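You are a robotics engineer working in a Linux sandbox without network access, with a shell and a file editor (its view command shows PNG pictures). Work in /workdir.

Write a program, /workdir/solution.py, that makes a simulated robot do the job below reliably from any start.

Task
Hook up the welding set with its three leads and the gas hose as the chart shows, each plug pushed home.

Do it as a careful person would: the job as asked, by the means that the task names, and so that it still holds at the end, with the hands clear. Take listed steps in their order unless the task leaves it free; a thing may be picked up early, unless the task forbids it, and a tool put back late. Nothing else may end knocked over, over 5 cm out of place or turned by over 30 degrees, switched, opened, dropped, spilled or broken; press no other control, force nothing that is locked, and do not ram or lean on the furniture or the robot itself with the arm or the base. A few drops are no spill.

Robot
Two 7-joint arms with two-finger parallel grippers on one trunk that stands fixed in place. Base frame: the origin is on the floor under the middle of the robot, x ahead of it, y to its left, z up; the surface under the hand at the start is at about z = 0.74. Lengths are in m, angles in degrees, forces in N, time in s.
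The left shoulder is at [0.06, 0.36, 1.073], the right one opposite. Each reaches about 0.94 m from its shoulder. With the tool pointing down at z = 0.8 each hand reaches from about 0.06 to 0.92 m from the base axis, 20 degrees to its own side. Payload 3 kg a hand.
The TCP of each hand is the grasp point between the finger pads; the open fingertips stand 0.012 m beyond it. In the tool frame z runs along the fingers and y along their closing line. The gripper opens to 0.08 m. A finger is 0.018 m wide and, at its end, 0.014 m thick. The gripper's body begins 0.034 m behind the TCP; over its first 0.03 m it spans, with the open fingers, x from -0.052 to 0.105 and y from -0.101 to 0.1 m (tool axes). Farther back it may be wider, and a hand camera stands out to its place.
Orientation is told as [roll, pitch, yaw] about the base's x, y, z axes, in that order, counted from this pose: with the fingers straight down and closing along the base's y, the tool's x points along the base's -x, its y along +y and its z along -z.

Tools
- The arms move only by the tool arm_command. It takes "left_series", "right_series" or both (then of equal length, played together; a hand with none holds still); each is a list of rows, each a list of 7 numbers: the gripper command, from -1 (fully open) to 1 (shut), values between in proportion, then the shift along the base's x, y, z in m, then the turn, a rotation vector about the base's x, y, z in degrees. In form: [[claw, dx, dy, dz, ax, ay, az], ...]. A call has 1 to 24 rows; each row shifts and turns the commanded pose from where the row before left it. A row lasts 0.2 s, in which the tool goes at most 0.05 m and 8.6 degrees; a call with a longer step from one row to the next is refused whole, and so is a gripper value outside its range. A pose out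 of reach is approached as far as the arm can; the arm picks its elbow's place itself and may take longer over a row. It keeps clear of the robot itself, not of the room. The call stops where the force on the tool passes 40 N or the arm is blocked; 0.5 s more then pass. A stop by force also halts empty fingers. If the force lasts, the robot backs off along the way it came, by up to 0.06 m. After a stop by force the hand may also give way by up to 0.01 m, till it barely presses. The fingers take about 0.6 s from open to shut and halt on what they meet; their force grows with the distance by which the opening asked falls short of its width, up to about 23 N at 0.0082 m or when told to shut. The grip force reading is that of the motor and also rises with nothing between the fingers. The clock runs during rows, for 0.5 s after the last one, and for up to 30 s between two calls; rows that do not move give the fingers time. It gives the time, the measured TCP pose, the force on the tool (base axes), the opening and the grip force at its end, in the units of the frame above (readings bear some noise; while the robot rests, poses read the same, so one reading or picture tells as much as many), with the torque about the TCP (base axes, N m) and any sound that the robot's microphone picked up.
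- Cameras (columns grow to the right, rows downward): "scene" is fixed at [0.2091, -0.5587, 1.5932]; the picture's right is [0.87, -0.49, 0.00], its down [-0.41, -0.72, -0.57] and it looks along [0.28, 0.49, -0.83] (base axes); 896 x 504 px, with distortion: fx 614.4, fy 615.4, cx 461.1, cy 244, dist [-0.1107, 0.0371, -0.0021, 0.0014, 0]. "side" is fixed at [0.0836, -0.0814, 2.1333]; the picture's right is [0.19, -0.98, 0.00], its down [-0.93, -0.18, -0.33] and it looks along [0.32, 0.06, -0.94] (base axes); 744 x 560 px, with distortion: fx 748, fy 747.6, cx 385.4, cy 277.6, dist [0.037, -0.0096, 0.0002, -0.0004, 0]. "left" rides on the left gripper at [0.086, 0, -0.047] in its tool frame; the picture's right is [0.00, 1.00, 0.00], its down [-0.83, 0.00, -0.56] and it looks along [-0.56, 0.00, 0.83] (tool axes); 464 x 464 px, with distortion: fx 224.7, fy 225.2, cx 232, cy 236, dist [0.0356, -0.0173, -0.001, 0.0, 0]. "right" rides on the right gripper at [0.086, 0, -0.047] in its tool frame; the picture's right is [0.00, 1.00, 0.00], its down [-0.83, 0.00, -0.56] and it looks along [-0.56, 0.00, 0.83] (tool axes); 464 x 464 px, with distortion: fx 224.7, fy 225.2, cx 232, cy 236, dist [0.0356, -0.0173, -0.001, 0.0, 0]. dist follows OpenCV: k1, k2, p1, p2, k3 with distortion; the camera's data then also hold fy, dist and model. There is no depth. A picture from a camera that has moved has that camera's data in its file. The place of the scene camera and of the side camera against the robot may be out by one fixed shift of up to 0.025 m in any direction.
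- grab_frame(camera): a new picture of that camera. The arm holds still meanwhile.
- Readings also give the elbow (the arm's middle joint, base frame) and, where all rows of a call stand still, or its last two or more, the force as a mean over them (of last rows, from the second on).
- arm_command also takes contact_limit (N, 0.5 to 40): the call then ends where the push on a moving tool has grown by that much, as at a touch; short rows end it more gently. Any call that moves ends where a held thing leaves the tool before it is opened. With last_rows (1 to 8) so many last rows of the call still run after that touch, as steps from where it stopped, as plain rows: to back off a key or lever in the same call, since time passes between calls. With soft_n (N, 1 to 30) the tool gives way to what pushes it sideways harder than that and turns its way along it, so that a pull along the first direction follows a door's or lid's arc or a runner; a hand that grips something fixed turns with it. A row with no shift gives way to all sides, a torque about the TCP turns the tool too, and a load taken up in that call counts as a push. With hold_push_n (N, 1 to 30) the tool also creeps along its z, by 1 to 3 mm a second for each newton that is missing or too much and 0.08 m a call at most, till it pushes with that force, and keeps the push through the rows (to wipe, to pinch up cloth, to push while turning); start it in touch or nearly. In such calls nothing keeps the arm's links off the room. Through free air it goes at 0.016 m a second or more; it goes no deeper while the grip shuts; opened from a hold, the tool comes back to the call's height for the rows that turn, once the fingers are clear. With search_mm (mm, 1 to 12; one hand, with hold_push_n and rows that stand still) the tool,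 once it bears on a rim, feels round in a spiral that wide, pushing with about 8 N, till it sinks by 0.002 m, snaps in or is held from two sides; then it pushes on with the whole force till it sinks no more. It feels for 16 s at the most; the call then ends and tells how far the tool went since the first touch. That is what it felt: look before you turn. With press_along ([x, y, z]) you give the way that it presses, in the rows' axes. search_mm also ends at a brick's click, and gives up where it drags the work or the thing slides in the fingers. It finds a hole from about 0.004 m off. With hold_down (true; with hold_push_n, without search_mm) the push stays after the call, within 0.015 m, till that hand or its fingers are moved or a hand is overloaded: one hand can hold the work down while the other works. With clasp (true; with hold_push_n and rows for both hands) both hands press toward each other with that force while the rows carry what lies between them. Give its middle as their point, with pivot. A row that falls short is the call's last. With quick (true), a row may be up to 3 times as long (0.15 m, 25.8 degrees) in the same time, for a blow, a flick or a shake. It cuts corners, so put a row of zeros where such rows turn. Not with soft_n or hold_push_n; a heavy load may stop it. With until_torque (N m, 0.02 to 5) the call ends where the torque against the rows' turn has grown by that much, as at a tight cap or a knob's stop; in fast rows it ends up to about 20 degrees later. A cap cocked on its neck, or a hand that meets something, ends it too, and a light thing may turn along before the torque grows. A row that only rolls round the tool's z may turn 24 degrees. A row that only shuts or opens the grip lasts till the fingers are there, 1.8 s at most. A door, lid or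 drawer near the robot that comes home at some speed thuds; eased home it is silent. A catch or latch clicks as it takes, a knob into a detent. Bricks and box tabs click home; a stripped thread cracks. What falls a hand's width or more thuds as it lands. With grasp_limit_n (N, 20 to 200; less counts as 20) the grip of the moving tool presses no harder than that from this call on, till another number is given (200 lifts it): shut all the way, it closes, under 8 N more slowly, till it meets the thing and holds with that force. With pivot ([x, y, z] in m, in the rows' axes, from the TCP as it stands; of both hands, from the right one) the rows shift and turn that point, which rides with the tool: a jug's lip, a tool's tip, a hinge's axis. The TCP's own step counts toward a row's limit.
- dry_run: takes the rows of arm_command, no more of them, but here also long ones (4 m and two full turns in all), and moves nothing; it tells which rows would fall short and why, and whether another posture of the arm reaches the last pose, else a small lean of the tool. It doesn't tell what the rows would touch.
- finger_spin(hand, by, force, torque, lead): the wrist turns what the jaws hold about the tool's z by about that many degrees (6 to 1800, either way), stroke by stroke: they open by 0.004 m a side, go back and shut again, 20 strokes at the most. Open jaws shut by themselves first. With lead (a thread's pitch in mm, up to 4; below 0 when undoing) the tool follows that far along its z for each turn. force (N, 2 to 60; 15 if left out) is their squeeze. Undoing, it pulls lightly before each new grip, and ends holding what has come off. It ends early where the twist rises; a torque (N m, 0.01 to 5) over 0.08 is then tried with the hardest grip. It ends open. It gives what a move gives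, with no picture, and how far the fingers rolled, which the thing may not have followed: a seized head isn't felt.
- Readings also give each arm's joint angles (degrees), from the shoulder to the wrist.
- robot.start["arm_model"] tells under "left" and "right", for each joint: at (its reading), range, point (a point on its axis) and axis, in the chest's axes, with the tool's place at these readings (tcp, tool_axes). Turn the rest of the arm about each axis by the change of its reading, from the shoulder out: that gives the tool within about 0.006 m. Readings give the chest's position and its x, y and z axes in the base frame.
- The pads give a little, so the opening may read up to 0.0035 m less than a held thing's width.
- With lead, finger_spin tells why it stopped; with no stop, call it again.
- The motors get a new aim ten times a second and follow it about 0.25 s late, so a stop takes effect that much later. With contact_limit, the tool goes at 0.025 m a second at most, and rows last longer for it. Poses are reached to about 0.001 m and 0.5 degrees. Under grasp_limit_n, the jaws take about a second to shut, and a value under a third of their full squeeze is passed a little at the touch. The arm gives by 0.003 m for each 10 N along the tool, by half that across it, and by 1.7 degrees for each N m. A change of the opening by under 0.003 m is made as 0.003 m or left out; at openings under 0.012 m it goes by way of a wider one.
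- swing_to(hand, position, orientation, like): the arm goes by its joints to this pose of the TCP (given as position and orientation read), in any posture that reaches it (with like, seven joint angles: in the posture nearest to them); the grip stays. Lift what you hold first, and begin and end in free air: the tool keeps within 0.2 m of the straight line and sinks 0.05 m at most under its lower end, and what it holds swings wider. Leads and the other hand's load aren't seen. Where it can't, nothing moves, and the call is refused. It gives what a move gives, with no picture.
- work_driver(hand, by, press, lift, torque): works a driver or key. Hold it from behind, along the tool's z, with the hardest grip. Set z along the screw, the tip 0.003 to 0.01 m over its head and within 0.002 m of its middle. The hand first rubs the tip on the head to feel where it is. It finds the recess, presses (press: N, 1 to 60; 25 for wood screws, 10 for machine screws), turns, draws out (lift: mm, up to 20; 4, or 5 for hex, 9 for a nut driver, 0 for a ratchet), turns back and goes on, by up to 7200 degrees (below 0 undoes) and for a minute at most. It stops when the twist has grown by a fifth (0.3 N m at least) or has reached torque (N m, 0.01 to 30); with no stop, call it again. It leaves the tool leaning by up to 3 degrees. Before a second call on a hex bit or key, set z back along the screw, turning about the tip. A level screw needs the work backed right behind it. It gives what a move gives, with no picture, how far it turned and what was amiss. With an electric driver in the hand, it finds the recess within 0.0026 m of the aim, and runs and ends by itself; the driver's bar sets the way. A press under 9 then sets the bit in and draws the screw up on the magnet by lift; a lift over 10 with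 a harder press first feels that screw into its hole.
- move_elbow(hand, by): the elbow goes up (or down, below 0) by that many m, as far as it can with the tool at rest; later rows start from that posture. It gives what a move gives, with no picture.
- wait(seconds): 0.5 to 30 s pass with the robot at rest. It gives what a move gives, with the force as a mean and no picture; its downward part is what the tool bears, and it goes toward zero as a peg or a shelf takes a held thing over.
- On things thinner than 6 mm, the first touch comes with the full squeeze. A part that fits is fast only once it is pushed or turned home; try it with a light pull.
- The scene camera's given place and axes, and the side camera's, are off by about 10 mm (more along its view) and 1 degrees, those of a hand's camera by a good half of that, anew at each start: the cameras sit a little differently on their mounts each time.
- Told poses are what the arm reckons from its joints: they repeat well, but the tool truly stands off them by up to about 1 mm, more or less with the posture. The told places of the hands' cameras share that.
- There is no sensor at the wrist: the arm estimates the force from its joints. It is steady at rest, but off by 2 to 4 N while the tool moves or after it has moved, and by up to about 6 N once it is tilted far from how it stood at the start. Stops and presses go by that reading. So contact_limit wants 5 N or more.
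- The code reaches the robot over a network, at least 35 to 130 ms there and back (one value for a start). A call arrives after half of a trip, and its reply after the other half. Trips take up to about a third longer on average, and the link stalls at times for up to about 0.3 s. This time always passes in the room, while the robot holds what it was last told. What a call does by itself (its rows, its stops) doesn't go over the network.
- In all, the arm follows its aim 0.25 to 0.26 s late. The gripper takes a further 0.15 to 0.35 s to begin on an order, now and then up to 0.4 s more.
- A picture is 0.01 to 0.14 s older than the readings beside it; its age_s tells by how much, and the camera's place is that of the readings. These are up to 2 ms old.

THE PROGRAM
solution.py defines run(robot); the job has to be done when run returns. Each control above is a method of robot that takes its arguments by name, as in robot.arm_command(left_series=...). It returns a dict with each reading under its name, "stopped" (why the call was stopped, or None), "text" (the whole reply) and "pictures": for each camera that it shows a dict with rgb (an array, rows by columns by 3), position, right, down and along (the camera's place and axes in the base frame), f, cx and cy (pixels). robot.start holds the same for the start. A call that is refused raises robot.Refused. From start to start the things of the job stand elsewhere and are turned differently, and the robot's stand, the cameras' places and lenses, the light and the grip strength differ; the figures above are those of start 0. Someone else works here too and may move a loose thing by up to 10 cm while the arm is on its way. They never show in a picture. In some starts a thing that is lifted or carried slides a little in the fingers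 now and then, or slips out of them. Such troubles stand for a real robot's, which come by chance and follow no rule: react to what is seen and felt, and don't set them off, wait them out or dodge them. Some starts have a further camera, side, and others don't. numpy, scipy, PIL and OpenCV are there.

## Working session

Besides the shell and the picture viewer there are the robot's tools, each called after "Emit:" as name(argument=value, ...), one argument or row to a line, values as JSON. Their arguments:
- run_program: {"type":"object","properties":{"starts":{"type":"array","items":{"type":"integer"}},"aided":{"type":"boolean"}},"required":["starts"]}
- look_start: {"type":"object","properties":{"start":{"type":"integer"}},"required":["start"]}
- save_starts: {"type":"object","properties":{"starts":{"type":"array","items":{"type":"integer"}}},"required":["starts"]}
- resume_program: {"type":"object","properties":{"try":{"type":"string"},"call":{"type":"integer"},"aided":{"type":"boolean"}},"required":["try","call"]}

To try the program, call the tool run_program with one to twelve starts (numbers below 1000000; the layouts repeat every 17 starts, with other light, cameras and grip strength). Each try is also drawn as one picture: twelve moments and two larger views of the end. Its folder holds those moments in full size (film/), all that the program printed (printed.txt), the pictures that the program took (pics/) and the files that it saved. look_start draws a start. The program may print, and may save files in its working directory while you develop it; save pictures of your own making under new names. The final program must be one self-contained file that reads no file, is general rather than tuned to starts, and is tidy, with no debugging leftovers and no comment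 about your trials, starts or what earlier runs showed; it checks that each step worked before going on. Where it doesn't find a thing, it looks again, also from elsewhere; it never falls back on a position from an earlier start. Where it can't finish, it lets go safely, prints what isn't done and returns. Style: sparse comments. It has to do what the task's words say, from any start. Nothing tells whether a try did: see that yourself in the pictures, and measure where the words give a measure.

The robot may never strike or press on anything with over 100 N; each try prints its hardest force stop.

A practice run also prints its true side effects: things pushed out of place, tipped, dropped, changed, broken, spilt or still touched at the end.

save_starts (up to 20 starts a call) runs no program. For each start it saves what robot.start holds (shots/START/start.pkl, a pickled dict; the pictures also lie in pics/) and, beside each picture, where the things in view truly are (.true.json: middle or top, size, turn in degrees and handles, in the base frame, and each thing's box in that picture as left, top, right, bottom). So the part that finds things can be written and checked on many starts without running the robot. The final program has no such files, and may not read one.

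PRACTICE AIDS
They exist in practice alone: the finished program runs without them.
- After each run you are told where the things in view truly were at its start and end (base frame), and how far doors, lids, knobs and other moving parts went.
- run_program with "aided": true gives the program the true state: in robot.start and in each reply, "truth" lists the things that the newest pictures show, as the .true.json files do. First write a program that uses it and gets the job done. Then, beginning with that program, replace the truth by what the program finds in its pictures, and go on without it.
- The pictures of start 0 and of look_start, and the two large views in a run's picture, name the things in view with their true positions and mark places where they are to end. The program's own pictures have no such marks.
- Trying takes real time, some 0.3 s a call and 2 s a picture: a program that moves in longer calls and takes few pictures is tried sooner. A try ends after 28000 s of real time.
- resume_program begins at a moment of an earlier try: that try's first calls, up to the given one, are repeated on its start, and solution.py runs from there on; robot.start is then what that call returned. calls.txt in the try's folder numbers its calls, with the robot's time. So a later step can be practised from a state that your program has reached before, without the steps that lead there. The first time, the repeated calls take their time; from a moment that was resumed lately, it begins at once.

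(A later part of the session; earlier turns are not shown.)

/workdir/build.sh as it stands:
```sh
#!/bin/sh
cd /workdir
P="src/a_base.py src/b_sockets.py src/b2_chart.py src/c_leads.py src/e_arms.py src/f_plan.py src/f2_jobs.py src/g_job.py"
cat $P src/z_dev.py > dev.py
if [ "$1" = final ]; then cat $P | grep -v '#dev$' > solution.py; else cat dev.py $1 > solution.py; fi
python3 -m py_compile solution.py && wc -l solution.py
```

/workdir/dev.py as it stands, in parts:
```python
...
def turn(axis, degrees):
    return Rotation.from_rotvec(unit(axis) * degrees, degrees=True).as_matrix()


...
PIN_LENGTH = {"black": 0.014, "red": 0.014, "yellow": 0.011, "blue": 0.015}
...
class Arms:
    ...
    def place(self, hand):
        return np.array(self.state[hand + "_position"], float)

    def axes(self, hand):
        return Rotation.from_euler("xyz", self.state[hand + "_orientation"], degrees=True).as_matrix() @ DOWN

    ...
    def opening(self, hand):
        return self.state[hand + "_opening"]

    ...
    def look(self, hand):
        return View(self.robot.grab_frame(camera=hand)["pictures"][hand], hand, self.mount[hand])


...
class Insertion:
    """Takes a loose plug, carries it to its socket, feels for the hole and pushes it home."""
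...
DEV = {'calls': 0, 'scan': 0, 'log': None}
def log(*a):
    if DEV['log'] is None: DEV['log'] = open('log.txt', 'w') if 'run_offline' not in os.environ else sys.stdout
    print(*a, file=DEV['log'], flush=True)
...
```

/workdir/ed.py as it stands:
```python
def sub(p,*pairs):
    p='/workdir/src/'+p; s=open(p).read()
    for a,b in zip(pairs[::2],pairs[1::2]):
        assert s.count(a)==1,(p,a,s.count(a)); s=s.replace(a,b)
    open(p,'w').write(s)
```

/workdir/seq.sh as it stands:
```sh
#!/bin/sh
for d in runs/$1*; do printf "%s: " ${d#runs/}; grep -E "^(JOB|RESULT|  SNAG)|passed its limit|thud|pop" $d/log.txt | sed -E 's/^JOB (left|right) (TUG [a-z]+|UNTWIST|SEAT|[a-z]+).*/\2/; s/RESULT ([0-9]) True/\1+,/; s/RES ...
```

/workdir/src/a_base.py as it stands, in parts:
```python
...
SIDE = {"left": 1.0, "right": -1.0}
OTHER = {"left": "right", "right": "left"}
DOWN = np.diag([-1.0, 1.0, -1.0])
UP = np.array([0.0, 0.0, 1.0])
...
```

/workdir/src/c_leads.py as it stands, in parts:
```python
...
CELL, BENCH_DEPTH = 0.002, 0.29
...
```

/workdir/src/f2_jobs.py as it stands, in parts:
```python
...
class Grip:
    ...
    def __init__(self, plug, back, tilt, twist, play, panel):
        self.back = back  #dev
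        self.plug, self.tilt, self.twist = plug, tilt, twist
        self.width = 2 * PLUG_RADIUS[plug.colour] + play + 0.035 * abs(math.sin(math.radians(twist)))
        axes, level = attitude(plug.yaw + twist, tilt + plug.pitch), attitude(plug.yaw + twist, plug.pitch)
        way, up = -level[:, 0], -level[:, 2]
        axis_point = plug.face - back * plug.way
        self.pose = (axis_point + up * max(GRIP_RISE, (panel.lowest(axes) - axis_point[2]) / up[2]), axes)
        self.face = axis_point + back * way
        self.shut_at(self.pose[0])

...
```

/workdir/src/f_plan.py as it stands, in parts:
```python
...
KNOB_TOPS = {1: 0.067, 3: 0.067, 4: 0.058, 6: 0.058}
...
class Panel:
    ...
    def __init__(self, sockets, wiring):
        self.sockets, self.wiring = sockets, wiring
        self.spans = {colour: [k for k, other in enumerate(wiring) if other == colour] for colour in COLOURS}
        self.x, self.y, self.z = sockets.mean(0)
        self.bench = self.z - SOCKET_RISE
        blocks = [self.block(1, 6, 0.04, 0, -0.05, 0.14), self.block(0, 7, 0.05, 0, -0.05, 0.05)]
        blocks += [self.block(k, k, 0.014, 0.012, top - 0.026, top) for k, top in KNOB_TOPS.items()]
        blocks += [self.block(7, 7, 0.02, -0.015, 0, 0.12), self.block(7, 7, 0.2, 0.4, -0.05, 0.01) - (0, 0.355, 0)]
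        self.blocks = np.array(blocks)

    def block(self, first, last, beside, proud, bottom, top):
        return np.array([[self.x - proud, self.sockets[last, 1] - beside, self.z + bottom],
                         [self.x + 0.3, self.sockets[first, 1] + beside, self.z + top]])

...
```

Emit:
resume_program(
  try="040_start87",
  call=251,
  aided=true,
)

```text
start 87: the program ran to its end; ended at 489 s after 29 calls; force stops 0; side effects: ws red a is still touched; picture: runs/042_start87/film.png
truly, at the start (base frame, m): black lead middle [0.306, 0.087, 0.746]; black plug middle [0.413, 0.147, 0.75], turned -86.0 degrees; black plug middle [0.42, 0.043, 0.75], turned -86.0 degrees; red lead middle [0.421, 0.092, 0.765]; red plug middle [0.532, 0.14, 0.75], turned -93.0 degrees; red plug middle [0.526, 0.036, 0.75], turned -93.0 degrees; yellow lead middle [0.385, -0.081, 0.745]; yellow plug middle [0.506, -0.096, 0.75], turned -123.0 degrees; yellow plug middle [0.45, -0.184, 0.75], turned -123.0 degrees; blue hose middle [0.392, -0.29, 0.745]; blue plug middle [0.508, -0.247, 0.748], turned -94.0 degrees; blue plug middle [0.5, -0.35, 0.748], turned -94.0 degrees
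truly, at the end (base frame, m): black lead middle [0.305, 0.069, 0.746]; black plug middle [0.413, 0.147, 0.75], turned -81.0 degrees; black plug middle [0.412, -0.022, 0.75], turned -108.0 degrees; red lead middle [0.449, -0.054, 0.795]; red plug middle [0.527, 0.069, 0.797], turned -92.0 degrees; red plug middle [0.561, -0.169, 0.79], turned -92.0 degrees; yellow lead middle [0.385, -0.081, 0.745]; yellow plug middle [0.506, -0.096, 0.75], turned -123.0 degrees; yellow plug middle [0.45, -0.184, 0.75], turned -123.0 degrees; blue hose middle [0.451, -0.293, 0.777]; blue plug middle [0.562, -0.233, 0.79], turned -90.0 degrees; blue plug middle [0.561, -0.355, 0.79], turned -90.0 degrees; long rib middle [0.52, -0.524, 0.769], turned 0.0 degrees; long apron middle [0.52, -0.558, 0.769], turned 0.0 degrees; long rib middle [0.52, -0.592, 0.769], turned 0.0 degrees; long apron middle [0.52, -0.626, 0.769], turned 0.0 degrees
```

```bash
cd /workdir && grep -v '^     t' runs/042_start87/log.txt | cut -c1-200; python3 -c "
from PIL import Image
import glob
fs=sorted(glob.glob('runs/042_start87/pics/*_left.png'))
m=Image.new('RGB',(1500,800))
for i,f in enumerate(fs[:10]):
    a=Image.open(f).rotate(180).crop((170,60,290,220)).resize((300,400),Image.LANCZOS); m.paste(a,(i%5*300,i//5*400))
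m.save('v/a.png')"
```

```text
grip [0.514, 0.003, 0.754] -59.0 96 tcp [ 0.5027 -0.0047  0.7578] 0.0206 466.9
carry0 [0.514, 0.003, 0.768] -59.0 96 tcp [ 0.5021 -0.0046  0.7725] 0.0206 468.0
carry1 [0.515, 0.003, 0.798] -59.0 96 tcp [ 0.5027 -0.0045  0.8018] 0.0206 469.3
carry2 [0.521, 0.036, 0.797] -76.0 97 tcp [0.5071 0.0324 0.8015] 0.0206 471.2
carry3 [0.527, 0.069, 0.797] -92.0 96 tcp [0.5134 0.0688 0.8011] 0.0206 473.1
carry4 [0.538, 0.07, 0.794] -92.0 96 tcp [0.5244 0.0703 0.798 ] 0.0206 474.1
up 0.02 [0.526, 0.069, 0.817] -92.0 96 tcp [0.5125 0.0686 0.821 ] 0.0206 475.4
up 0.04 [0.526, 0.07, 0.837] -92.0 96 tcp [0.5122 0.0701 0.8408] 0.0206 476.8
up 0.00 [0.527, 0.069, 0.797] -92.0 97 tcp [0.5127 0.0691 0.8016] 0.0206 478.1
waited [0.527, 0.069, 0.797] -92.0 97 tcp [0.5129 0.0694 0.8016] 0.0206 488.8
```

View /workdir/v/a.png

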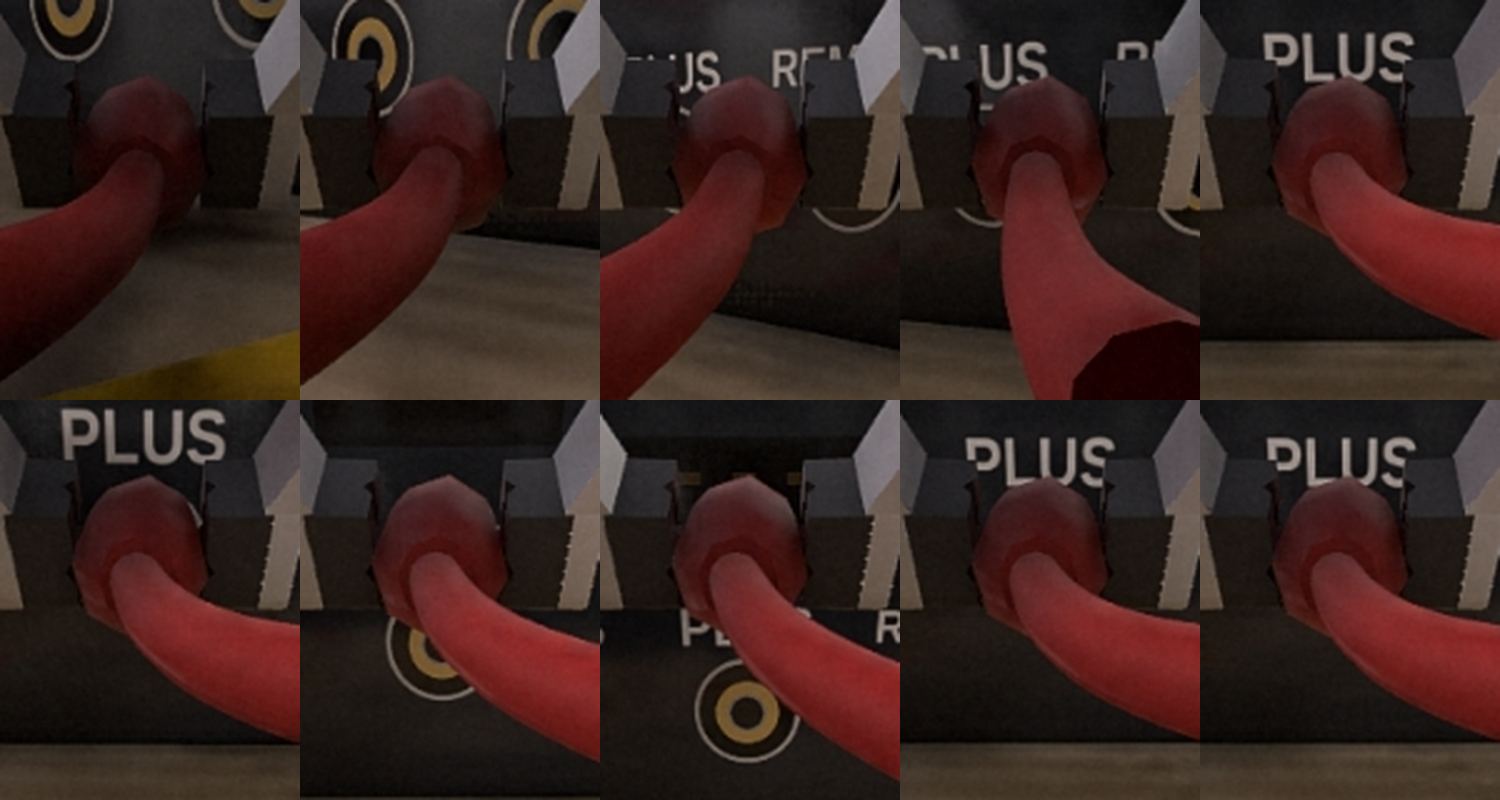

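```bash
cd /workdir; cp -r src old/src_v7; cat > /tmp/x.py <<'EOF'
DEV['held']=0
def held(job,arms,hand,tag):
    v=arms.look(hand); T=[]
    for c in ('scene',):
        T+=[t for t in arms.robot.grab_frame(camera=c)['truth'] if t['name']==job.grip.plug.colour+' plug']
    T=sorted(T,key=lambda t:np.linalg.norm(np.array(t['centre'])-arms.place(hand)))[:1]
    d=dict(rgb=v.rgb,place=v.place,axes=v.axes,lens=v.lens,tcp=arms.place(hand),tool=arms.axes(hand),truth=T,colour=job.grip.plug.colour,socket=job.socket,
           sockets=job.panel.sockets,face=job.grip.face_in_hand,tilt=job.tilt,back=job.grip.back,opening=arms.opening(hand),tag=tag,hand=hand,pitch=job.grip.plug.pitch)
    pickle.dump(d,open('held%03d.pkl'%DEV['held'],'wb')); log('  HELD',DEV['held'],tag,T and (T[0]['centre'],T[0]['yaw'],T[0]['tilt'])); DEV['held']+=1
_take,_find=Insertion.take,Insertion.find_hole
def take(self,arms,hand):
    ok=_take(self,arms,hand)
    if ok: held(self,arms,hand,'grip')
    return ok
def find_hole(self,arms,hand):
    held(self,arms,hand,'ready'); ok=_find(self,arms,hand)
    if not ok: held(self,arms,hand,'failed')
    return ok
Insertion.take,Insertion.find_hole=take,find_hole
EOF
./build.sh /tmp/x.py
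```

```text
1315 solution.py
```

Emit:
run_program(
  starts=[87,79,77,70,36,53],
  aided=true,
)

```text
start 87: the program ran to its end; ended at 1253 s after 701 calls; force stops 0; side effects: none; picture: runs/043_start87/film.png
truly, at the start (base frame, m): black lead middle [0.306, 0.087, 0.746]; black plug middle [0.413, 0.147, 0.75], turned -86.0 degrees; black plug middle [0.42, 0.043, 0.75], turned -86.0 degrees; red lead middle [0.421, 0.092, 0.765]; red plug middle [0.532, 0.14, 0.75], turned -93.0 degrees; red plug middle [0.526, 0.036, 0.75], turned -93.0 degrees; yellow lead middle [0.385, -0.081, 0.745]; yellow plug middle [0.506, -0.096, 0.75], turned -123.0 degrees; yellow plug middle [0.45, -0.184, 0.75], turned -123.0 degrees; blue hose middle [0.392, -0.29, 0.745]; blue plug middle [0.508, -0.247, 0.748], turned -94.0 degrees; blue plug middle [0.5, -0.35, 0.748], turned -94.0 degrees
truly, at the end (base frame, m): black lead middle [0.451, 0.195, 0.776]; black plug middle [0.561, 0.255, 0.79], turned -90.0 degrees; black plug middle [0.56, 0.133, 0.789], turned -90.0 degrees; red lead middle [0.464, -0.05, 0.792]; red plug middle [0.561, 0.069, 0.79], turned -88.0 degrees; red plug middle [0.56, -0.169, 0.79], turned -93.0 degrees; yellow lead middle [0.45, -0.052, 0.79]; yellow plug middle [0.559, 0.007, 0.79], turned -89.0 degrees; yellow plug middle [0.558, -0.107, 0.79], turned -91.0 degrees; blue hose middle [0.451, -0.293, 0.777]; blue plug middle [0.562, -0.232, 0.79], turned -91.0 degrees; blue plug middle [0.561, -0.355, 0.79], turned -90.0 degrees; long rib middle [0.52, -0.524, 0.769], turned 0.0 degrees; long apron middle [0.52, -0.558, 0.769], turned 0.0 degrees; long rib middle [0.52, -0.592, 0.769], turned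 0.0 degrees; long apron middle [0.52, -0.626, 0.769], turned 0.0 degrees
All plugs are home.

start 79: the program ran to its end; ended at 746 s after 488 calls; force stops 0; side effects: none; picture: runs/043_start79/film.png
truly, at the start (base frame, m): black lead middle [0.365, 0.261, 0.746]; black plug middle [0.465, 0.323, 0.75], turned -86.0 degrees; black plug middle [0.485, 0.224, 0.75], turned -84.0 degrees; red lead middle [0.324, 0.116, 0.746]; red plug middle [0.45, 0.127, 0.75], turned -109.0 degrees; red plug middle [0.407, 0.034, 0.75], turned -106.0 degrees; yellow lead middle [0.344, -0.087, 0.745]; yellow plug middle [0.463, -0.061, 0.75], turned -103.0 degrees; yellow plug middle [0.439, -0.162, 0.75], turned -103.0 degrees; blue hose middle [0.292, -0.307, 0.745]; blue plug middle [0.381, -0.222, 0.748], turned -71.0 degrees; blue plug middle [0.415, -0.32, 0.748], turned -71.0 degrees
truly, at the end (base frame, m): black lead middle [0.401, 0.194, 0.776]; black plug middle [0.511, 0.255, 0.789], turned -91.0 degrees; black plug middle [0.511, 0.133, 0.789], turned -91.0 degrees; red lead middle [0.414, -0.051, 0.78]; red plug middle [0.51, 0.069, 0.79], turned -88.0 degrees; red plug middle [0.51, -0.169, 0.79], turned -92.0 degrees; yellow lead middle [0.402, -0.05, 0.772]; yellow plug middle [0.509, 0.007, 0.789], turned -90.0 degrees; yellow plug middle [0.509, -0.107, 0.79], turned -91.0 degrees; blue hose middle [0.401, -0.293, 0.777]; blue plug middle [0.512, -0.233, 0.79], turned -90.0 degrees; blue plug middle [0.51, -0.355, 0.79], turned -90.0 degrees; long rib middle [0.47, -0.524, 0.769], turned 0.0 degrees; long apron middle [0.47, -0.558, 0.769], turned 0.0 degrees; long rib middle [0.47, -0.592, 0.769], turned 0.0 degrees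; long apron middle [0.47, -0.626, 0.769], turned 0.0 degrees
All plugs are home.

start 77: the program ran to its end; ended at 954 s after 565 calls; force stops 0; side effects: none; picture: runs/043_start77/film.png
truly, at the start (base frame, m): black lead middle [0.563, 0.201, 0.752]; black plug middle [0.641, 0.297, 0.75], turned -67.0 degrees; black plug middle [0.681, 0.201, 0.75], turned -67.0 degrees; red lead middle [0.498, 0.101, 0.746]; red plug middle [0.597, 0.173, 0.75], turned -79.0 degrees; red plug middle [0.617, 0.071, 0.75], turned -79.0 degrees; yellow lead middle [0.482, -0.05, 0.745]; yellow plug middle [0.588, 0.009, 0.75], turned -86.0 degrees; yellow plug middle [0.594, -0.095, 0.75], turned -86.0 degrees; blue hose middle [0.502, -0.268, 0.745]; blue plug middle [0.619, -0.228, 0.748], turned -96.0 degrees; blue plug middle [0.608, -0.332, 0.748], turned -96.0 degrees
truly, at the end (base frame, m): black lead middle [0.602, 0.189, 0.783]; black plug middle [0.711, 0.255, 0.789], turned -90.0 degrees; black plug middle [0.709, 0.133, 0.789], turned -90.0 degrees; red lead middle [0.615, -0.05, 0.779]; red plug middle [0.71, 0.069, 0.79], turned -88.0 degrees; red plug middle [0.711, -0.169, 0.79], turned -92.0 degrees; yellow lead middle [0.601, -0.051, 0.777]; yellow plug middle [0.708, 0.007, 0.789], turned -91.0 degrees; yellow plug middle [0.709, -0.107, 0.79], turned -91.0 degrees; blue hose middle [0.601, -0.293, 0.776]; blue plug middle [0.711, -0.233, 0.79], turned -90.0 degrees; blue plug middle [0.711, -0.355, 0.79], turned -90.0 degrees; square tube leg middle [0.495, -0.765, 0.795], turned -90.0 degrees
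truly, parts that move: top tool cabinet drawer slides from 0 (shut) to 375 (open) mm: 0 at the start, 0 to 0 on the way, 0 at the end
All plugs are home.

start 70: the program ran to its end; ended at 1374 s after 758 calls; force stops 0; side effects: none; picture: runs/043_start70/film.png
truly, at the start (base frame, m): black lead middle [0.306, 0.087, 0.746]; black plug middle [0.413, 0.147, 0.75], turned -86.0 degrees; black plug middle [0.42, 0.043, 0.75], turned -86.0 degrees; red lead middle [0.421, 0.092, 0.765]; red plug middle [0.532, 0.14, 0.75], turned -93.0 degrees; red plug middle [0.526, 0.036, 0.75], turned -93.0 degrees; yellow lead middle [0.385, -0.081, 0.745]; yellow plug middle [0.506, -0.096, 0.75], turned -123.0 degrees; yellow plug middle [0.45, -0.184, 0.75], turned -123.0 degrees; blue hose middle [0.392, -0.29, 0.745]; blue plug middle [0.508, -0.247, 0.748], turned -94.0 degrees; blue plug middle [0.5, -0.35, 0.748], turned -94.0 degrees
truly, at the end (base frame, m): black lead middle [0.451, 0.193, 0.776]; black plug middle [0.561, 0.255, 0.79], turned -89.0 degrees; black plug middle [0.561, 0.133, 0.789], turned -90.0 degrees; red lead middle [0.464, -0.053, 0.795]; red plug middle [0.56, 0.069, 0.79], turned -87.0 degrees; red plug middle [0.561, -0.169, 0.79], turned -92.0 degrees; yellow lead middle [0.456, -0.062, 0.776]; yellow plug middle [0.559, 0.007, 0.789], turned -88.0 degrees; yellow plug middle [0.558, -0.107, 0.79], turned -90.0 degrees; blue hose middle [0.451, -0.292, 0.777]; blue plug middle [0.562, -0.232, 0.79], turned -91.0 degrees; blue plug middle [0.561, -0.355, 0.79], turned -90.0 degrees; job card middle [0.11, 0.67, 0.96], turned 0.0 degrees; long rib middle [0.52, -0.524, 0.769], turned 0.0 degrees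; long apron middle [0.52, -0.558, 0.769], turned 0.0 degrees; long rib middle [0.52, -0.592, 0.769], turned 0.0 degrees
All plugs are home.

start 36: the program ran to its end; ended at 1014 s after 577 calls; force stops 0; side effects: none; picture: runs/043_start36/film.png
truly, at the start (base frame, m): black lead middle [0.306, 0.087, 0.746]; black plug middle [0.413, 0.147, 0.75], turned -86.0 degrees; black plug middle [0.42, 0.043, 0.75], turned -86.0 degrees; red lead middle [0.421, 0.092, 0.765]; red plug middle [0.532, 0.14, 0.75], turned -93.0 degrees; red plug middle [0.526, 0.036, 0.75], turned -93.0 degrees; yellow lead middle [0.385, -0.081, 0.745]; yellow plug middle [0.506, -0.096, 0.75], turned -123.0 degrees; yellow plug middle [0.45, -0.184, 0.75], turned -123.0 degrees; blue hose middle [0.392, -0.29, 0.745]; blue plug middle [0.508, -0.247, 0.748], turned -94.0 degrees; blue plug middle [0.5, -0.35, 0.748], turned -94.0 degrees; long rib middle [0.52, -0.524, 0.769], turned 0.0 degrees; long apron middle [0.52, -0.558, 0.769], turned 0.0 degrees
truly, at the end (base frame, m): black lead middle [0.451, 0.194, 0.776]; black plug middle [0.56, 0.255, 0.789], turned -90.0 degrees; black plug middle [0.56, 0.133, 0.789], turned -90.0 degrees; red lead middle [0.464, -0.05, 0.793]; red plug middle [0.559, 0.069, 0.79], turned -88.0 degrees; red plug middle [0.561, -0.169, 0.79], turned -93.0 degrees; yellow lead middle [0.45, -0.052, 0.794]; yellow plug middle [0.559, 0.007, 0.791], turned -87.0 degrees; yellow plug middle [0.559, -0.107, 0.79], turned -89.0 degrees; blue hose middle [0.451, -0.293, 0.777]; blue plug middle [0.561, -0.233, 0.79], turned -90.0 degrees; blue plug middle [0.561, -0.355, 0.789], turned -90.0 degrees; job card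 middle [0.11, 0.67, 0.96], turned 0.0 degrees; long rib middle [0.52, -0.524, 0.769], turned 0.0 degrees; long apron middle [0.52, -0.558, 0.769], turned 0.0 degrees; long rib middle [0.52, -0.592, 0.769], turned 0.0 degrees
All plugs are home.

start 53: the program ran to its end; ended at 907 s after 535 calls; force stops 0; side effects: none; picture: runs/043_start53/film.png
truly, at the start (base frame, m): black lead middle [0.306, 0.087, 0.746]; black plug middle [0.413, 0.146, 0.75], turned -86.0 degrees; black plug middle [0.42, 0.043, 0.75], turned -86.0 degrees; red lead middle [0.421, 0.092, 0.765]; red plug middle [0.532, 0.14, 0.75], turned -93.0 degrees; red plug middle [0.526, 0.036, 0.75], turned -93.0 degrees; yellow lead middle [0.385, -0.081, 0.745]; yellow plug middle [0.506, -0.096, 0.75], turned -123.0 degrees; yellow plug middle [0.45, -0.184, 0.75], turned -123.0 degrees; blue hose middle [0.392, -0.291, 0.745]; blue plug middle [0.507, -0.247, 0.748], turned -94.0 degrees; blue plug middle [0.5, -0.351, 0.748], turned -94.0 degrees; long rib middle [0.52, -0.524, 0.769], turned 0.0 degrees; long apron middle [0.52, -0.558, 0.769], turned 0.0 degrees
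truly, at the end (base frame, m): black lead middle [0.451, 0.195, 0.778]; black plug middle [0.56, 0.255, 0.789], turned -90.0 degrees; black plug middle [0.561, 0.134, 0.79], turned -92.0 degrees; red lead middle [0.464, -0.05, 0.792]; red plug middle [0.56, 0.069, 0.79], turned -88.0 degrees; red plug middle [0.56, -0.169, 0.79], turned -93.0 degrees; yellow lead middle [0.45, -0.053, 0.791]; yellow plug middle [0.559, 0.007, 0.79], turned -90.0 degrees; yellow plug middle [0.559, -0.107, 0.789], turned -90.0 degrees; blue hose middle [0.451, -0.294, 0.778]; blue plug middle [0.562, -0.233, 0.79], turned -89.0 degrees; blue plug middle [0.561, -0.355, 0.79], turned -90.0 degrees; long rib middle [0.52, -0.524, 0.769], turned 0.0 degrees; long apron middle [0.52, -0.558, 0.769], turned 0.0 degrees; long rib middle [0.52, -0.592, 0.769], turned 0.0 degrees; long apron middle [0.52, -0.626, 0.769], turned 0.0 degrees
All plugs are home.
```

```bash
cd /workdir && ./seq.sh 043; cat > t_held.py <<'EOF'
import pickle,glob,numpy as np,cv2,sys,math
import dev as M
def load(pat='runs/043_start*/held*.pkl'):
    D=[]
    for f in sorted(glob.glob(pat)):
        d=pickle.load(open(f,'rb')); d['f']=f.split('/')[1][4:]+':'+f[-7:-4]
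        if not d['truth']: continue
        t=d['truth'][0]; c=np.array(t['centre'])
        if np.linalg.norm(c-d['tcp'])>0.04: continue
        p=math.radians(t['tilt']-90); y=math.radians(t['yaw']+90); way=np.array([math.cos(y)*math.cos(p),math.sin(y)*math.cos(p),math.sin(p)])
        half={'black':.028,'red':.028,'yellow':.0265,'blue':.029}[d['colour']]
        tip=c+way*half; level=d['tool']@M.turn((0,1,0),d['tilt'])
        # offsets in the level plug frame
        w,u=-level[:,0],-level[:,2]
        pin=M.PIN_LENGTH[d['colour']]
        d['w'],d['u']=w,u
        exp=d['tcp']+d['tool']@d['face']+w*pin
        zb=d['sockets'][:,2].mean()-0.79
        tip=tip+zb*M.UP
        d['dz']=(tip-exp)@u*1000; d['dy']=(tip-exp)@np.cross(u,w)*1000; d['dx']=(tip-exp)@w*1000; d['dp']=math.degrees(math.asin(way@u))
        D.append(d)
    return D
if __name__=='__main__':
    D=load()
    for d in D:
        if d['tag']!='grip': print(d['f'],d['tag'],d['colour'],d['socket'],'t%d b%.0f o%.4f p0 %.0f'%(d['tilt'],d['back']*1000,d['opening'],d['pitch']),'dx %.1f dy %.1f dz %.1f dp %.1f'%(d['dx'],d['dy'],d['dz'],d['dp']), 'w',d['w'].round(2))
EOF
python3 t_held.py
```

```text
043_start36: blue 7-, blue 6+, blue 7+, red 5-, TUG black 0-, black 0+, TUG red 2-, red 2+, red 5+, TUG black 1-, black 1+, yellow 4+, yellow 3+, 
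043_start53: red 5+, red 2-, black 0+, black 1+, blue 7+, blue 6-, red 2-, blue 6+, red 2+, yellow 4+, TUG yellow 3-, yellow 3+, 
043_start70: blue 7+, blue 6-, blue 6+, red 5-, TUG black 0-, black 0+, red 5-, TUG black 1-, TUG red 5-, black 1+, TUG red 2-, red 2+, TUG red 5-, red 5+, yellow 3+, yellow 4-, TUG yellow 4-, TUG yellow 4-, yellow 4+, 
043_start77: red 5+, blue 7+, blue 6+, black 0+, red 2+, black 1+, TUG yellow 4-, yellow 4-, SEAT 4+, TUG yellow 3-, yellow 3-, TUG yellow 3-, yellow 3+, 
043_start79: red 5+, red 2+, black 1+, black 0+, blue 7+, yellow 3+, blue 6+, TUG yellow 4-, yellow 4+, 
043_start87: blue 7+, blue 6-, blue 6+, red 5-, TUG black 0-, black 0+, red 5-, TUG red 2-, black 1+, TUG red 5-, red 2-, red 2-, red 5+, red 2+, yellow 4+, TUG yellow 3-, yellow 3+, 
start36:002 ready blue 6 t28 b31 o0.0156 p0 0 dx 1.5 dy -0.3 dz -0.4 dp 0.1 w [ 1.  0. -0.]
start36:004 ready blue 7 t23 b31 o0.0168 p0 0 dx 1.0 dy -0.2 dz -0.1 dp -0.1 w [1. 0. 0.]
start36:006 ready red 5 t28 b31 o0.0196 p0 0 dx 0.3 dy -0.4 dz 5.2 dp 5.7 w [ 1.   -0.    0.01]
start36:007 failed red 5 t28 b31 o0.0196 p0 0 dx -2.1 dy -0.9 dz 13.1 dp 15.5 w [ 1.    0.   -0.01]
start36:009 ready black 0 t28 b31 o0.0196 p0 0 dx 1.6 dy 0.5 dz -0.1 dp 0.3 w [ 1.    0.01 -0.01]
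start36:011 ready red 2 t18 b37 o0.0196 p0 10 dx 0.7 dy 0.4 dz -0.2 dp 0.1 w [ 1. -0. -0.]
start36:013 ready red 5 t28 b31 o0.0200 p0 0 dx -0.9 dy 0.5 dz 5.7 dp 6.2 w [ 1.  0. -0.]
start36:015 ready black 1 t28 b37 o0.0196 p0 0 dx 2.2 dy 1.4 dz 1.4 dp 0.8 w [1. 0. 0.]
start36:017 ready yellow 4 t28 b31 o0.0184 p0 0 dx 0.2 dy -0.2 dz -0.6 dp -0.0 w [ 1. -0.  0.]
start36:019 ready yellow 3 t28 b37 o0.0196 p0 0 dx 0.6 dy -0.8 dz 0.7 dp 0.0 w [ 1.   -0.01  0.  ]
start53:001 ready red 5 t23 b37 o0.0195 p0 0 dx 1.4 dy 3.0 dz 2.8 dp 2.8 w [ 1. -0.  0.]
start53:003 ready red 2 t28 b31 o0.0205 p0 0 dx 5.8 dy 0.4 dz 1.6 dp -6.0 w [ 1. -0.  0.]
start53:004 failed red 2 t28 b31 o0.0205 p0 0 dx 5.7 dy 0.3 dz 7.8 dp 1.7 w [1.   0.01 0.01]
start53:006 ready black 0 t23 b31 o0.0191 p0 0 dx 3.1 dy -0.7 dz 0.4 dp -0.0 w [ 1. -0.  0.]
start53:008 ready black 1 t28 b37 o0.0198 p0 0 dx 2.9 dy -0.4 dz 1.4 dp 0.7 w [ 1.   -0.    0.01]
start53:010 ready blue 7 t28 b31 o0.0155 p0 0 dx 2.4 dy 1.0 dz 0.4 dp 0.2 w [ 1. -0. -0.]
start53:012 ready red 2 t28 b31 o0.0208 p0 0 dx 1.0 dy 1.7 dz 1.8 dp 0.9 w [ 1. -0.  0.]
start53:013 failed red 2 t28 b31 o0.0198 p0 0 dx -3.1 dy -6.7 dz 15.8 dp 20.5 w [ 1.  0. -0.]
start53:015 ready blue 6 t28 b31 o0.0162 p0 0 dx 2.4 dy 0.2 dz 0.8 dp 0.0 w [1. 0. 0.]
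start53:017 ready red 2 t23 b37 o0.0205 p0 0 dx 1.8 dy 0.7 dz 0.7 dp -0.2 w [1. 0. 0.]
start53:019 ready yellow 4 t28 b31 o0.0185 p0 0 dx -0.6 dy 1.6 dz 0.1 dp -0.1 w [ 1.   -0.01  0.  ]
start53:021 ready yellow 3 t28 b37 o0.0185 p0 0 dx 0.1 dy -0.3 dz 0.5 dp 0.3 w [ 1.   -0.01 -0.01]
start70:001 ready blue 7 t28 b31 o0.0157 p0 0 dx -0.1 dy 0.9 dz -0.5 dp 0.1 w [ 1.    0.01 -0.  ]
start70:003 ready blue 6 t28 b31 o0.0164 p0 0 dx -0.5 dy 0.2 dz -0.2 dp -0.2 w [ 1. -0.  0.]
start70:005 ready red 5 t28 b31 o0.0196 p0 0 dx -1.7 dy 1.2 dz 5.7 dp 6.2 w [ 1.   -0.01 -0.  ]
start70:006 failed red 5 t28 b31 o0.0196 p0 0 dx -4.2 dy -0.4 dz 12.4 dp 15.3 w [ 1.    0.   -0.01]
start70:008 ready black 0 t28 b31 o0.0196 p0 0 dx -0.9 dy -0.3 dz -0.0 dp 0.2 w [ 1.  0. -0.]
start70:010 ready red 5 t18 b37 o0.0196 p0 10 dx -0.3 dy -0.1 dz 3.1 dp 4.0 w [1. 0. 0.]
start70:011 failed red 5 t18 b37 o0.0196 p0 10 dx -6.6 dy 0.1 dz 22.0 dp 29.2 w [ 1. -0. -0.]
start70:013 ready black 1 t28 b37 o0.0203 p0 0 dx -0.4 dy -0.8 dz 1.3 dp -0.1 w [ 1. -0.  0.]
start70:015 ready red 2 t23 b37 o0.0196 p0 6 dx -0.2 dy -0.4 dz 1.0 dp 0.1 w [ 1.   -0.01 -0.  ]
start70:017 ready red 5 t28 b31 o0.0196 p0 0 dx -1.0 dy 1.1 dz 4.7 dp 5.2 w [ 1. -0. -0.]
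start70:019 ready yellow 3 t28 b31 o0.0185 p0 0 dx -0.9 dy -0.1 dz -0.2 dp -0.2 w [ 1. -0.  0.]
start70:021 ready yellow 4 t28 b31 o0.0185 p0 0 dx -1.8 dy 0.9 dz -0.2 dp -0.3 w [1.   0.   0.01]
start77:001 ready red 5 t28 b31 o0.0195 p0 0 dx -1.9 dy 1.1 dz 0.5 dp -0.3 w [1.   0.   0.01]
start77:003 ready blue 7 t28 b31 o0.0156 p0 0 dx 1.4 dy 0.5 dz 0.1 dp -0.0 w [ 1. -0.  0.]
start77:005 ready blue 6 t28 b31 o0.0164 p0 0 dx -0.4 dy 0.3 dz 0.6 dp -0.0 w [1. 0. 0.]
start77:007 ready black 0 t28 b31 o0.0195 p0 0 dx -1.8 dy 0.6 dz 1.7 dp 2.0 w [1.   0.01 0.  ]
start77:009 ready red 2 t28 b31 o0.0195 p0 -9 dx -1.6 dy 0.9 dz 0.1 dp 1.8 w [1. 0. 0.]
start77:011 ready black 1 t28 b37 o0.0200 p0 0 dx -0.9 dy 1.5 dz 0.4 dp -0.0 w [ 1. -0. -0.]
start77:013 ready yellow 4 t28 b31 o0.0185 p0 0 dx -1.5 dy 0.5 dz -0.5 dp -0.8 w [ 1. -0. -0.]
start77:015 ready yellow 3 t28 b34 o0.0195 p0 0 dx -1.3 dy 1.1 dz 0.7 dp -0.0 w [1. 0. 0.]
start79:001 ready red 5 t28 b31 o0.0195 p0 0 dx 0.3 dy -0.5 dz 0.4 dp -0.0 w [ 1. -0.  0.]
start79:003 ready red 2 t28 b31 o0.0198 p0 0 dx -0.9 dy -1.4 dz 0.3 dp -1.0 w [1.   0.01 0.  ]
start79:005 ready black 1 t28 b31 o0.0195 p0 0 dx 0.6 dy -1.3 dz -0.0 dp -0.0 w [1. 0. 0.]
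start79:007 ready black 0 t28 b31 o0.0200 p0 0 dx 0.8 dy -0.8 dz 0.7 dp -0.2 w [ 1. -0.  0.]
start79:009 ready blue 7 t12 b34 o0.0156 p0 0 dx -0.2 dy 1.2 dz 0.4 dp -0.0 w [ 1. -0.  0.]
start79:011 ready yellow 3 t28 b37 o0.0185 p0 0 dx -1.9 dy 0.5 dz 0.3 dp -0.2 w [ 1. -0.  0.]
start79:013 ready blue 6 t28 b31 o0.0156 p0 0 dx 2.9 dy -0.9 dz 2.1 dp 0.8 w [ 1. -0.  0.]
start79:015 ready yellow 4 t28 b31 o0.0185 p0 0 dx 0.2 dy 0.5 dz -0.4 dp -0.1 w [ 1. -0.  0.]
start87:001 ready blue 7 t28 b31 o0.0157 p0 0 dx -0.6 dy -0.5 dz -0.3 dp 0.1 w [ 1. -0. -0.]
start87:003 ready blue 6 t28 b31 o0.0166 p0 0 dx -0.6 dy -0.1 dz 0.3 dp -0.2 w [ 1. -0.  0.]
start87:005 ready red 5 t28 b31 o0.0195 p0 0 dx -1.3 dy 0.2 dz 5.4 dp 6.7 w [ 1.   -0.    0.01]
start87:006 failed red 5 t28 b31 o0.0194 p0 0 dx -2.7 dy -1.0 dz 11.6 dp 14.6 w [ 1.    0.01 -0.01]
start87:008 ready black 0 t28 b31 o0.0195 p0 0 dx -2.8 dy 0.2 dz -0.1 dp -0.1 w [ 1. -0.  0.]
start87:010 ready red 5 t18 b37 o0.0194 p0 8 dx -2.6 dy -0.6 dz 1.6 dp 2.1 w [ 1.  0. -0.]
start87:011 failed red 5 t18 b37 o0.0195 p0 8 dx -6.9 dy -0.6 dz 19.2 dp 24.1 w [ 1.  0. -0.]
start87:013 ready black 1 t28 b34 o0.0203 p0 0 dx -1.2 dy 0.0 dz 0.7 dp -0.7 w [ 1.   -0.   -0.01]
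start87:015 ready red 5 t18 b37 o0.0194 p0 11 dx -0.5 dy 0.5 dz 3.2 dp 2.2 w [ 1.  0. -0.]
start87:017 ready red 2 t28 b31 o0.0206 p0 0 dx -1.5 dy -0.5 dz 2.0 dp 0.9 w [1. 0. 0.]
start87:019 ready yellow 4 t28 b31 o0.0184 p0 0 dx -1.9 dy -1.5 dz 0.6 dp 0.1 w [ 1. -0. -0.]
start87:021 ready yellow 3 t28 b37 o0.0190 p0 0 dx -0.2 dy -1.6 dz 1.0 dp -0.1 w [ 1. -0.  0.]
```

```bash
cd /workdir; ./build.sh final; python3 -m pyflakes solution.py 2>&1 | head; grep -n "log\b\|log(\|#dev\|open(\|\.source\|\.back\b\|pickle\|truth" solution.py; python3 - <<'EOF'
import ast,re,collections
s=open('/workdir/solution.py').read(); t=ast.parse(s)
words=collections.Counter(re.findall(r'[A-Za-z_]\w*',s))
names=set()
for n in ast.walk(t):
    if isinstance(n,(ast.FunctionDef,ast.ClassDef)): names.add(n.name)
    if isinstance(n,ast.Name) and isinstance(n.ctx,ast.Store): names.add(n.id)
    if isinstance(n,ast.Attribute) and isinstance(n.ctx,ast.Store): names.add(n.attr)
    if isinstance(n,ast.arg): names.add(n.arg)
    if isinstance(n,ast.alias): names.add(n.asname or n.name)
print('once:',[n for n in names if words[n]==1])
for f in ast.walk(t):
    if isinstance(f,ast.FunctionDef):
        st={n.id for n in ast.walk(f) if isinstance(n,ast.Name) and isinstance(n.ctx,ast.Store)}|{a.arg for a in f.args.args}
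        ld={n.id for n in ast.walk(f) if isinstance(n,ast.Name) and isinstance(n.ctx,ast.Load)}
        u=st-ld-{'_','self'}
        if u: print(f.name,u)
sa={n.attr for n in ast.walk(t) if isinstance(n,ast.Attribute) and isinstance(n.ctx,ast.Store)}; la={n.attr for n in ast.walk(t) if isinstance(n,ast.Attribute) and isinstance(n.ctx,ast.Load)}
print('attrs never read',sa-la); print('max line',max(map(len,s.split('\n'))), sum(len(l)>130 for l in s.split('\n')))
EOF
grep -n "#" solution.py
```

```text
1230 solution.py
python3.13: No module named pyflakes
208:    red, green, blue = np.log(tint + 0.05)
254:    level = np.log(cv2.GaussianBlur(view.rgb.astype(np.float32), (0, 0), 0.6) + 2) - np.log(bench_colour(view, panel) + 2)
923:    return cost if cost < 1 else 1 + 0.8 * math.log(cost)
once: ['OTHER', 'run']
attrs never read {'twist'}
max line 141 3
97:# Sockets: a brass ring inside a printed white ring
205:# Chart: one coloured stroke under each socket's name, spaced like the sockets
232:# Leads: colour against the bench top, carved out in space; plugs by their outline
418:# Arms
525:# The set, the scene and the hand's room in it
677:# Jobs: each has a socket that it serves, a cost, a path for the hand and a way to perform it
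920:# Planning
1090:# Looking
1169:# The whole job
```

```bash
cd /workdir && python3 - <<'EOF'
from ed import sub
sub('a_base.py','OTHER = {"left": "right", "right": "left"}\n','')
sub('f2_jobs.py','''        self.back = back  #dev
        self.plug, self.tilt, self.twist = plug, tilt, twist
''','''        self.back, self.twist = back, twist  #dev
        self.plug, self.tilt = plug, tilt
''')
sub('f_plan.py','''        blocks = [self.block(1, 6, 0.04, 0, -0.05, 0.14), self.block(0, 7, 0.05, 0, -0.05, 0.05)]
        blocks += [self.block(k, k, 0.014, 0.012, top - 0.026, top) for k, top in KNOB_TOPS.items()]
        blocks += [self.block(7, 7, 0.02, -0.015, 0, 0.12), self.block(7, 7, 0.2, 0.4, -0.05, 0.01) - (0, 0.355, 0)]
        self.blocks = np.array(blocks)
''','''        cases = [self.block(1, 6, 0.04, 0, -0.05, 0.14), self.block(0, 7, 0.05, 0, -0.05, 0.05)]
        knobs = [self.block(k, k, 0.014, 0.012, top - 0.026, top) for k, top in KNOB_TOPS.items()]
        regulator = self.block(7, 7, 0.02, -0.015, 0, 0.12)
        stock_beside = self.block(7, 7, 0.2, 0.4, -0.05, 0.01) - (0, 0.355, 0)
        self.blocks = np.array(cases + knobs + [regulator, stock_beside])
''')
EOF
./build.sh final; awk 'length>130{print FILENAME":"FNR": "$0}' src/[a-g]*.py; sed -n 1,20p solution.py; tail -25 solution.py
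```

```text
1230 solution.py
src/c_leads.py:40:     shares = (np.dstack([black * backed * (ground_x > panel.x - BENCH_DEPTH), red, yellow, blue]) * free[..., None]).astype(np.float32)
src/f2_jobs.py:267:         return sockets[0] if plug.middle[1] > (mates[0] if mates else self.scene.points[plug.colour][:, 1].mean()) else sockets[-1]
src/f2_jobs.py:286:         covered = sum(panel.in_loop(plug.colour, other.face - GRIP_BACKS[0] * other.way, 0.035) for other, its_socket in self.targets.items()
"""Hooks up the welding set: both plugs of each lead go into the sockets that the chart gives them."""
import itertools
import math
from collections import Counter

import cv2
import numpy as np
from scipy import ndimage
from scipy.optimize import least_squares
from scipy.signal import find_peaks
from scipy.spatial.transform import Rotation

HANDS = ("left", "right")
SIDE = {"left": 1.0, "right": -1.0}
DOWN = np.diag([-1.0, 1.0, -1.0])
UP = np.array([0.0, 0.0, 1.0])
COLOURS = ("black", "red", "yellow", "blue")
TABLE_Z = 0.74
SOCKET_RISE = 0.05

        if arms.heard["pop"] > pops:
            seated.clear()
        if home:
            seated.add(job.socket)
        else:
            tried.update([(type(job), job.socket), (job.socket, hand, job.tilt), job.manner])
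        arms.park(hand)


def run(robot):
    arms, panel, seated = Arms(robot), None, set()
    try:
        arms.park(*HANDS)
        panel = find_panel(arms)
        if panel:
            hook_up(arms, panel, seated)
    except robot.Refused as refusal:
        print("The robot refused a move:", refusal)
        for hand in HANDS:
            leave(arms, hand, 0.04)
    if panel is None:
        print("Not done: the sockets or the chart could not be made out, so nothing is plugged in.")
        return
    undone = [f"socket {k + 1} ({colour})" for k, colour in enumerate(panel.wiring) if k not in seated]
    print("Not done, from the left: " + ", ".join(undone) if undone else "All plugs are home.")
```

View /workdir/runs/043_start70/film.png

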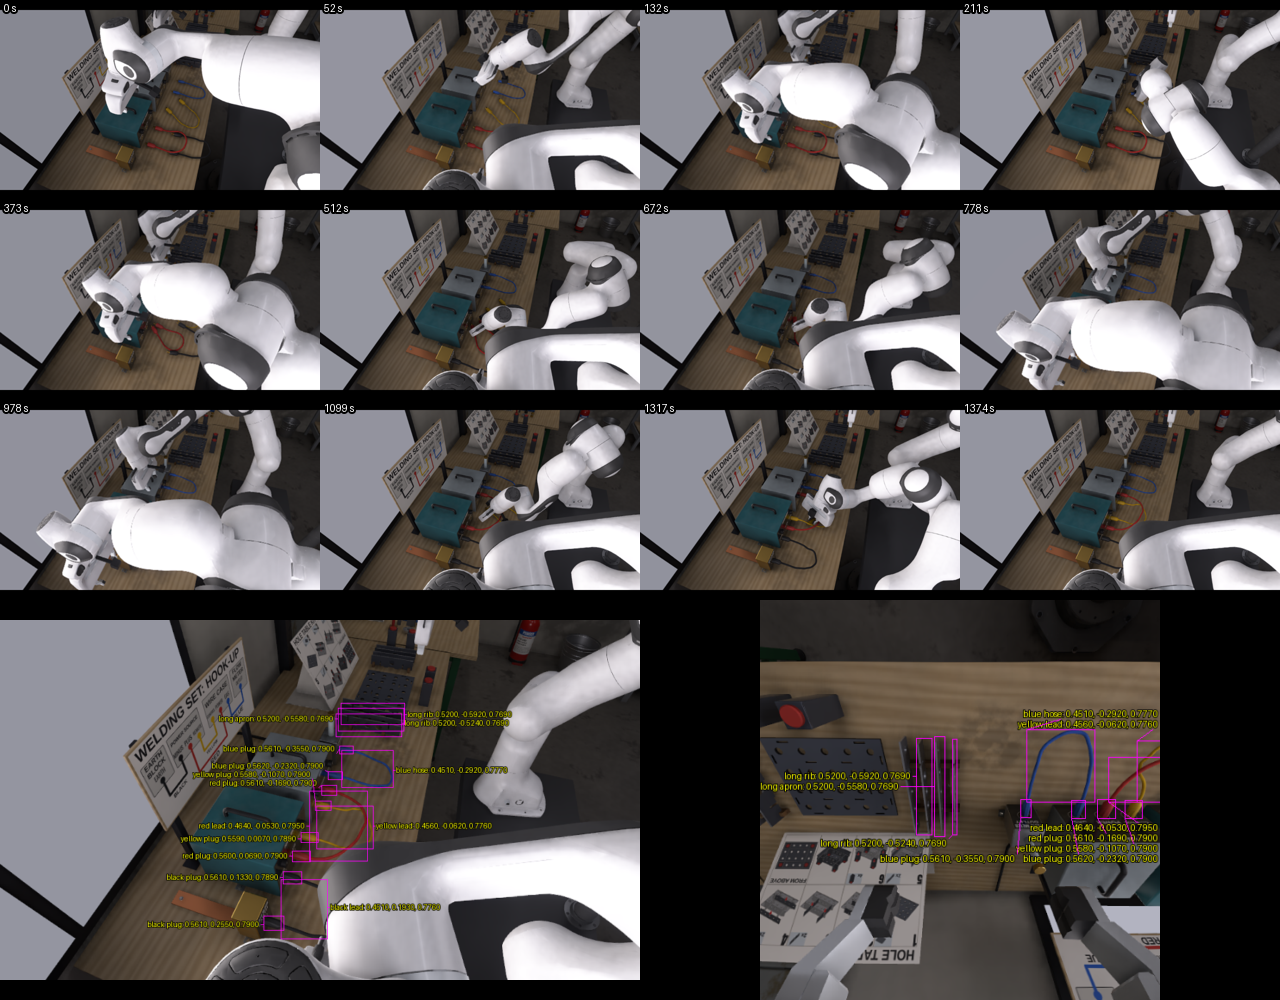

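```bash
cd /workdir && python3 - <<'EOF'
from ed import sub
sub('f_plan.py','regulator = self','flow_meter = self','[regulator, stock','[flow_meter, stock')
sub('c_leads.py','''    shares = (np.dstack([black * backed * (ground_x > panel.x - BENCH_DEPTH), red, yellow, blue]) * free[..., None]).astype(np.float32)
''','''    black = black * backed * (ground_x > panel.x - BENCH_DEPTH)
    shares = (np.dstack([black, red, yellow, blue]) * free[..., None]).astype(np.float32)
''')
sub('f2_jobs.py','''        return sockets[0] if plug.middle[1] > (mates[0] if mates else self.scene.points[plug.colour][:, 1].mean()) else sockets[-1]
''','''        rest = mates[0] if mates else self.scene.points[plug.colour][:, 1].mean()
        return sockets[0] if plug.middle[1] > rest else sockets[-1]
''','''other.way, 0.035) for other, its_socket in self.targets.items()
''','''other.way, 0.035)
                      for other, its_socket in self.targets.items()
''')
EOF
./build.sh final; cp solution.py old/final_v7.py
```

```text
1233 solution.py
```

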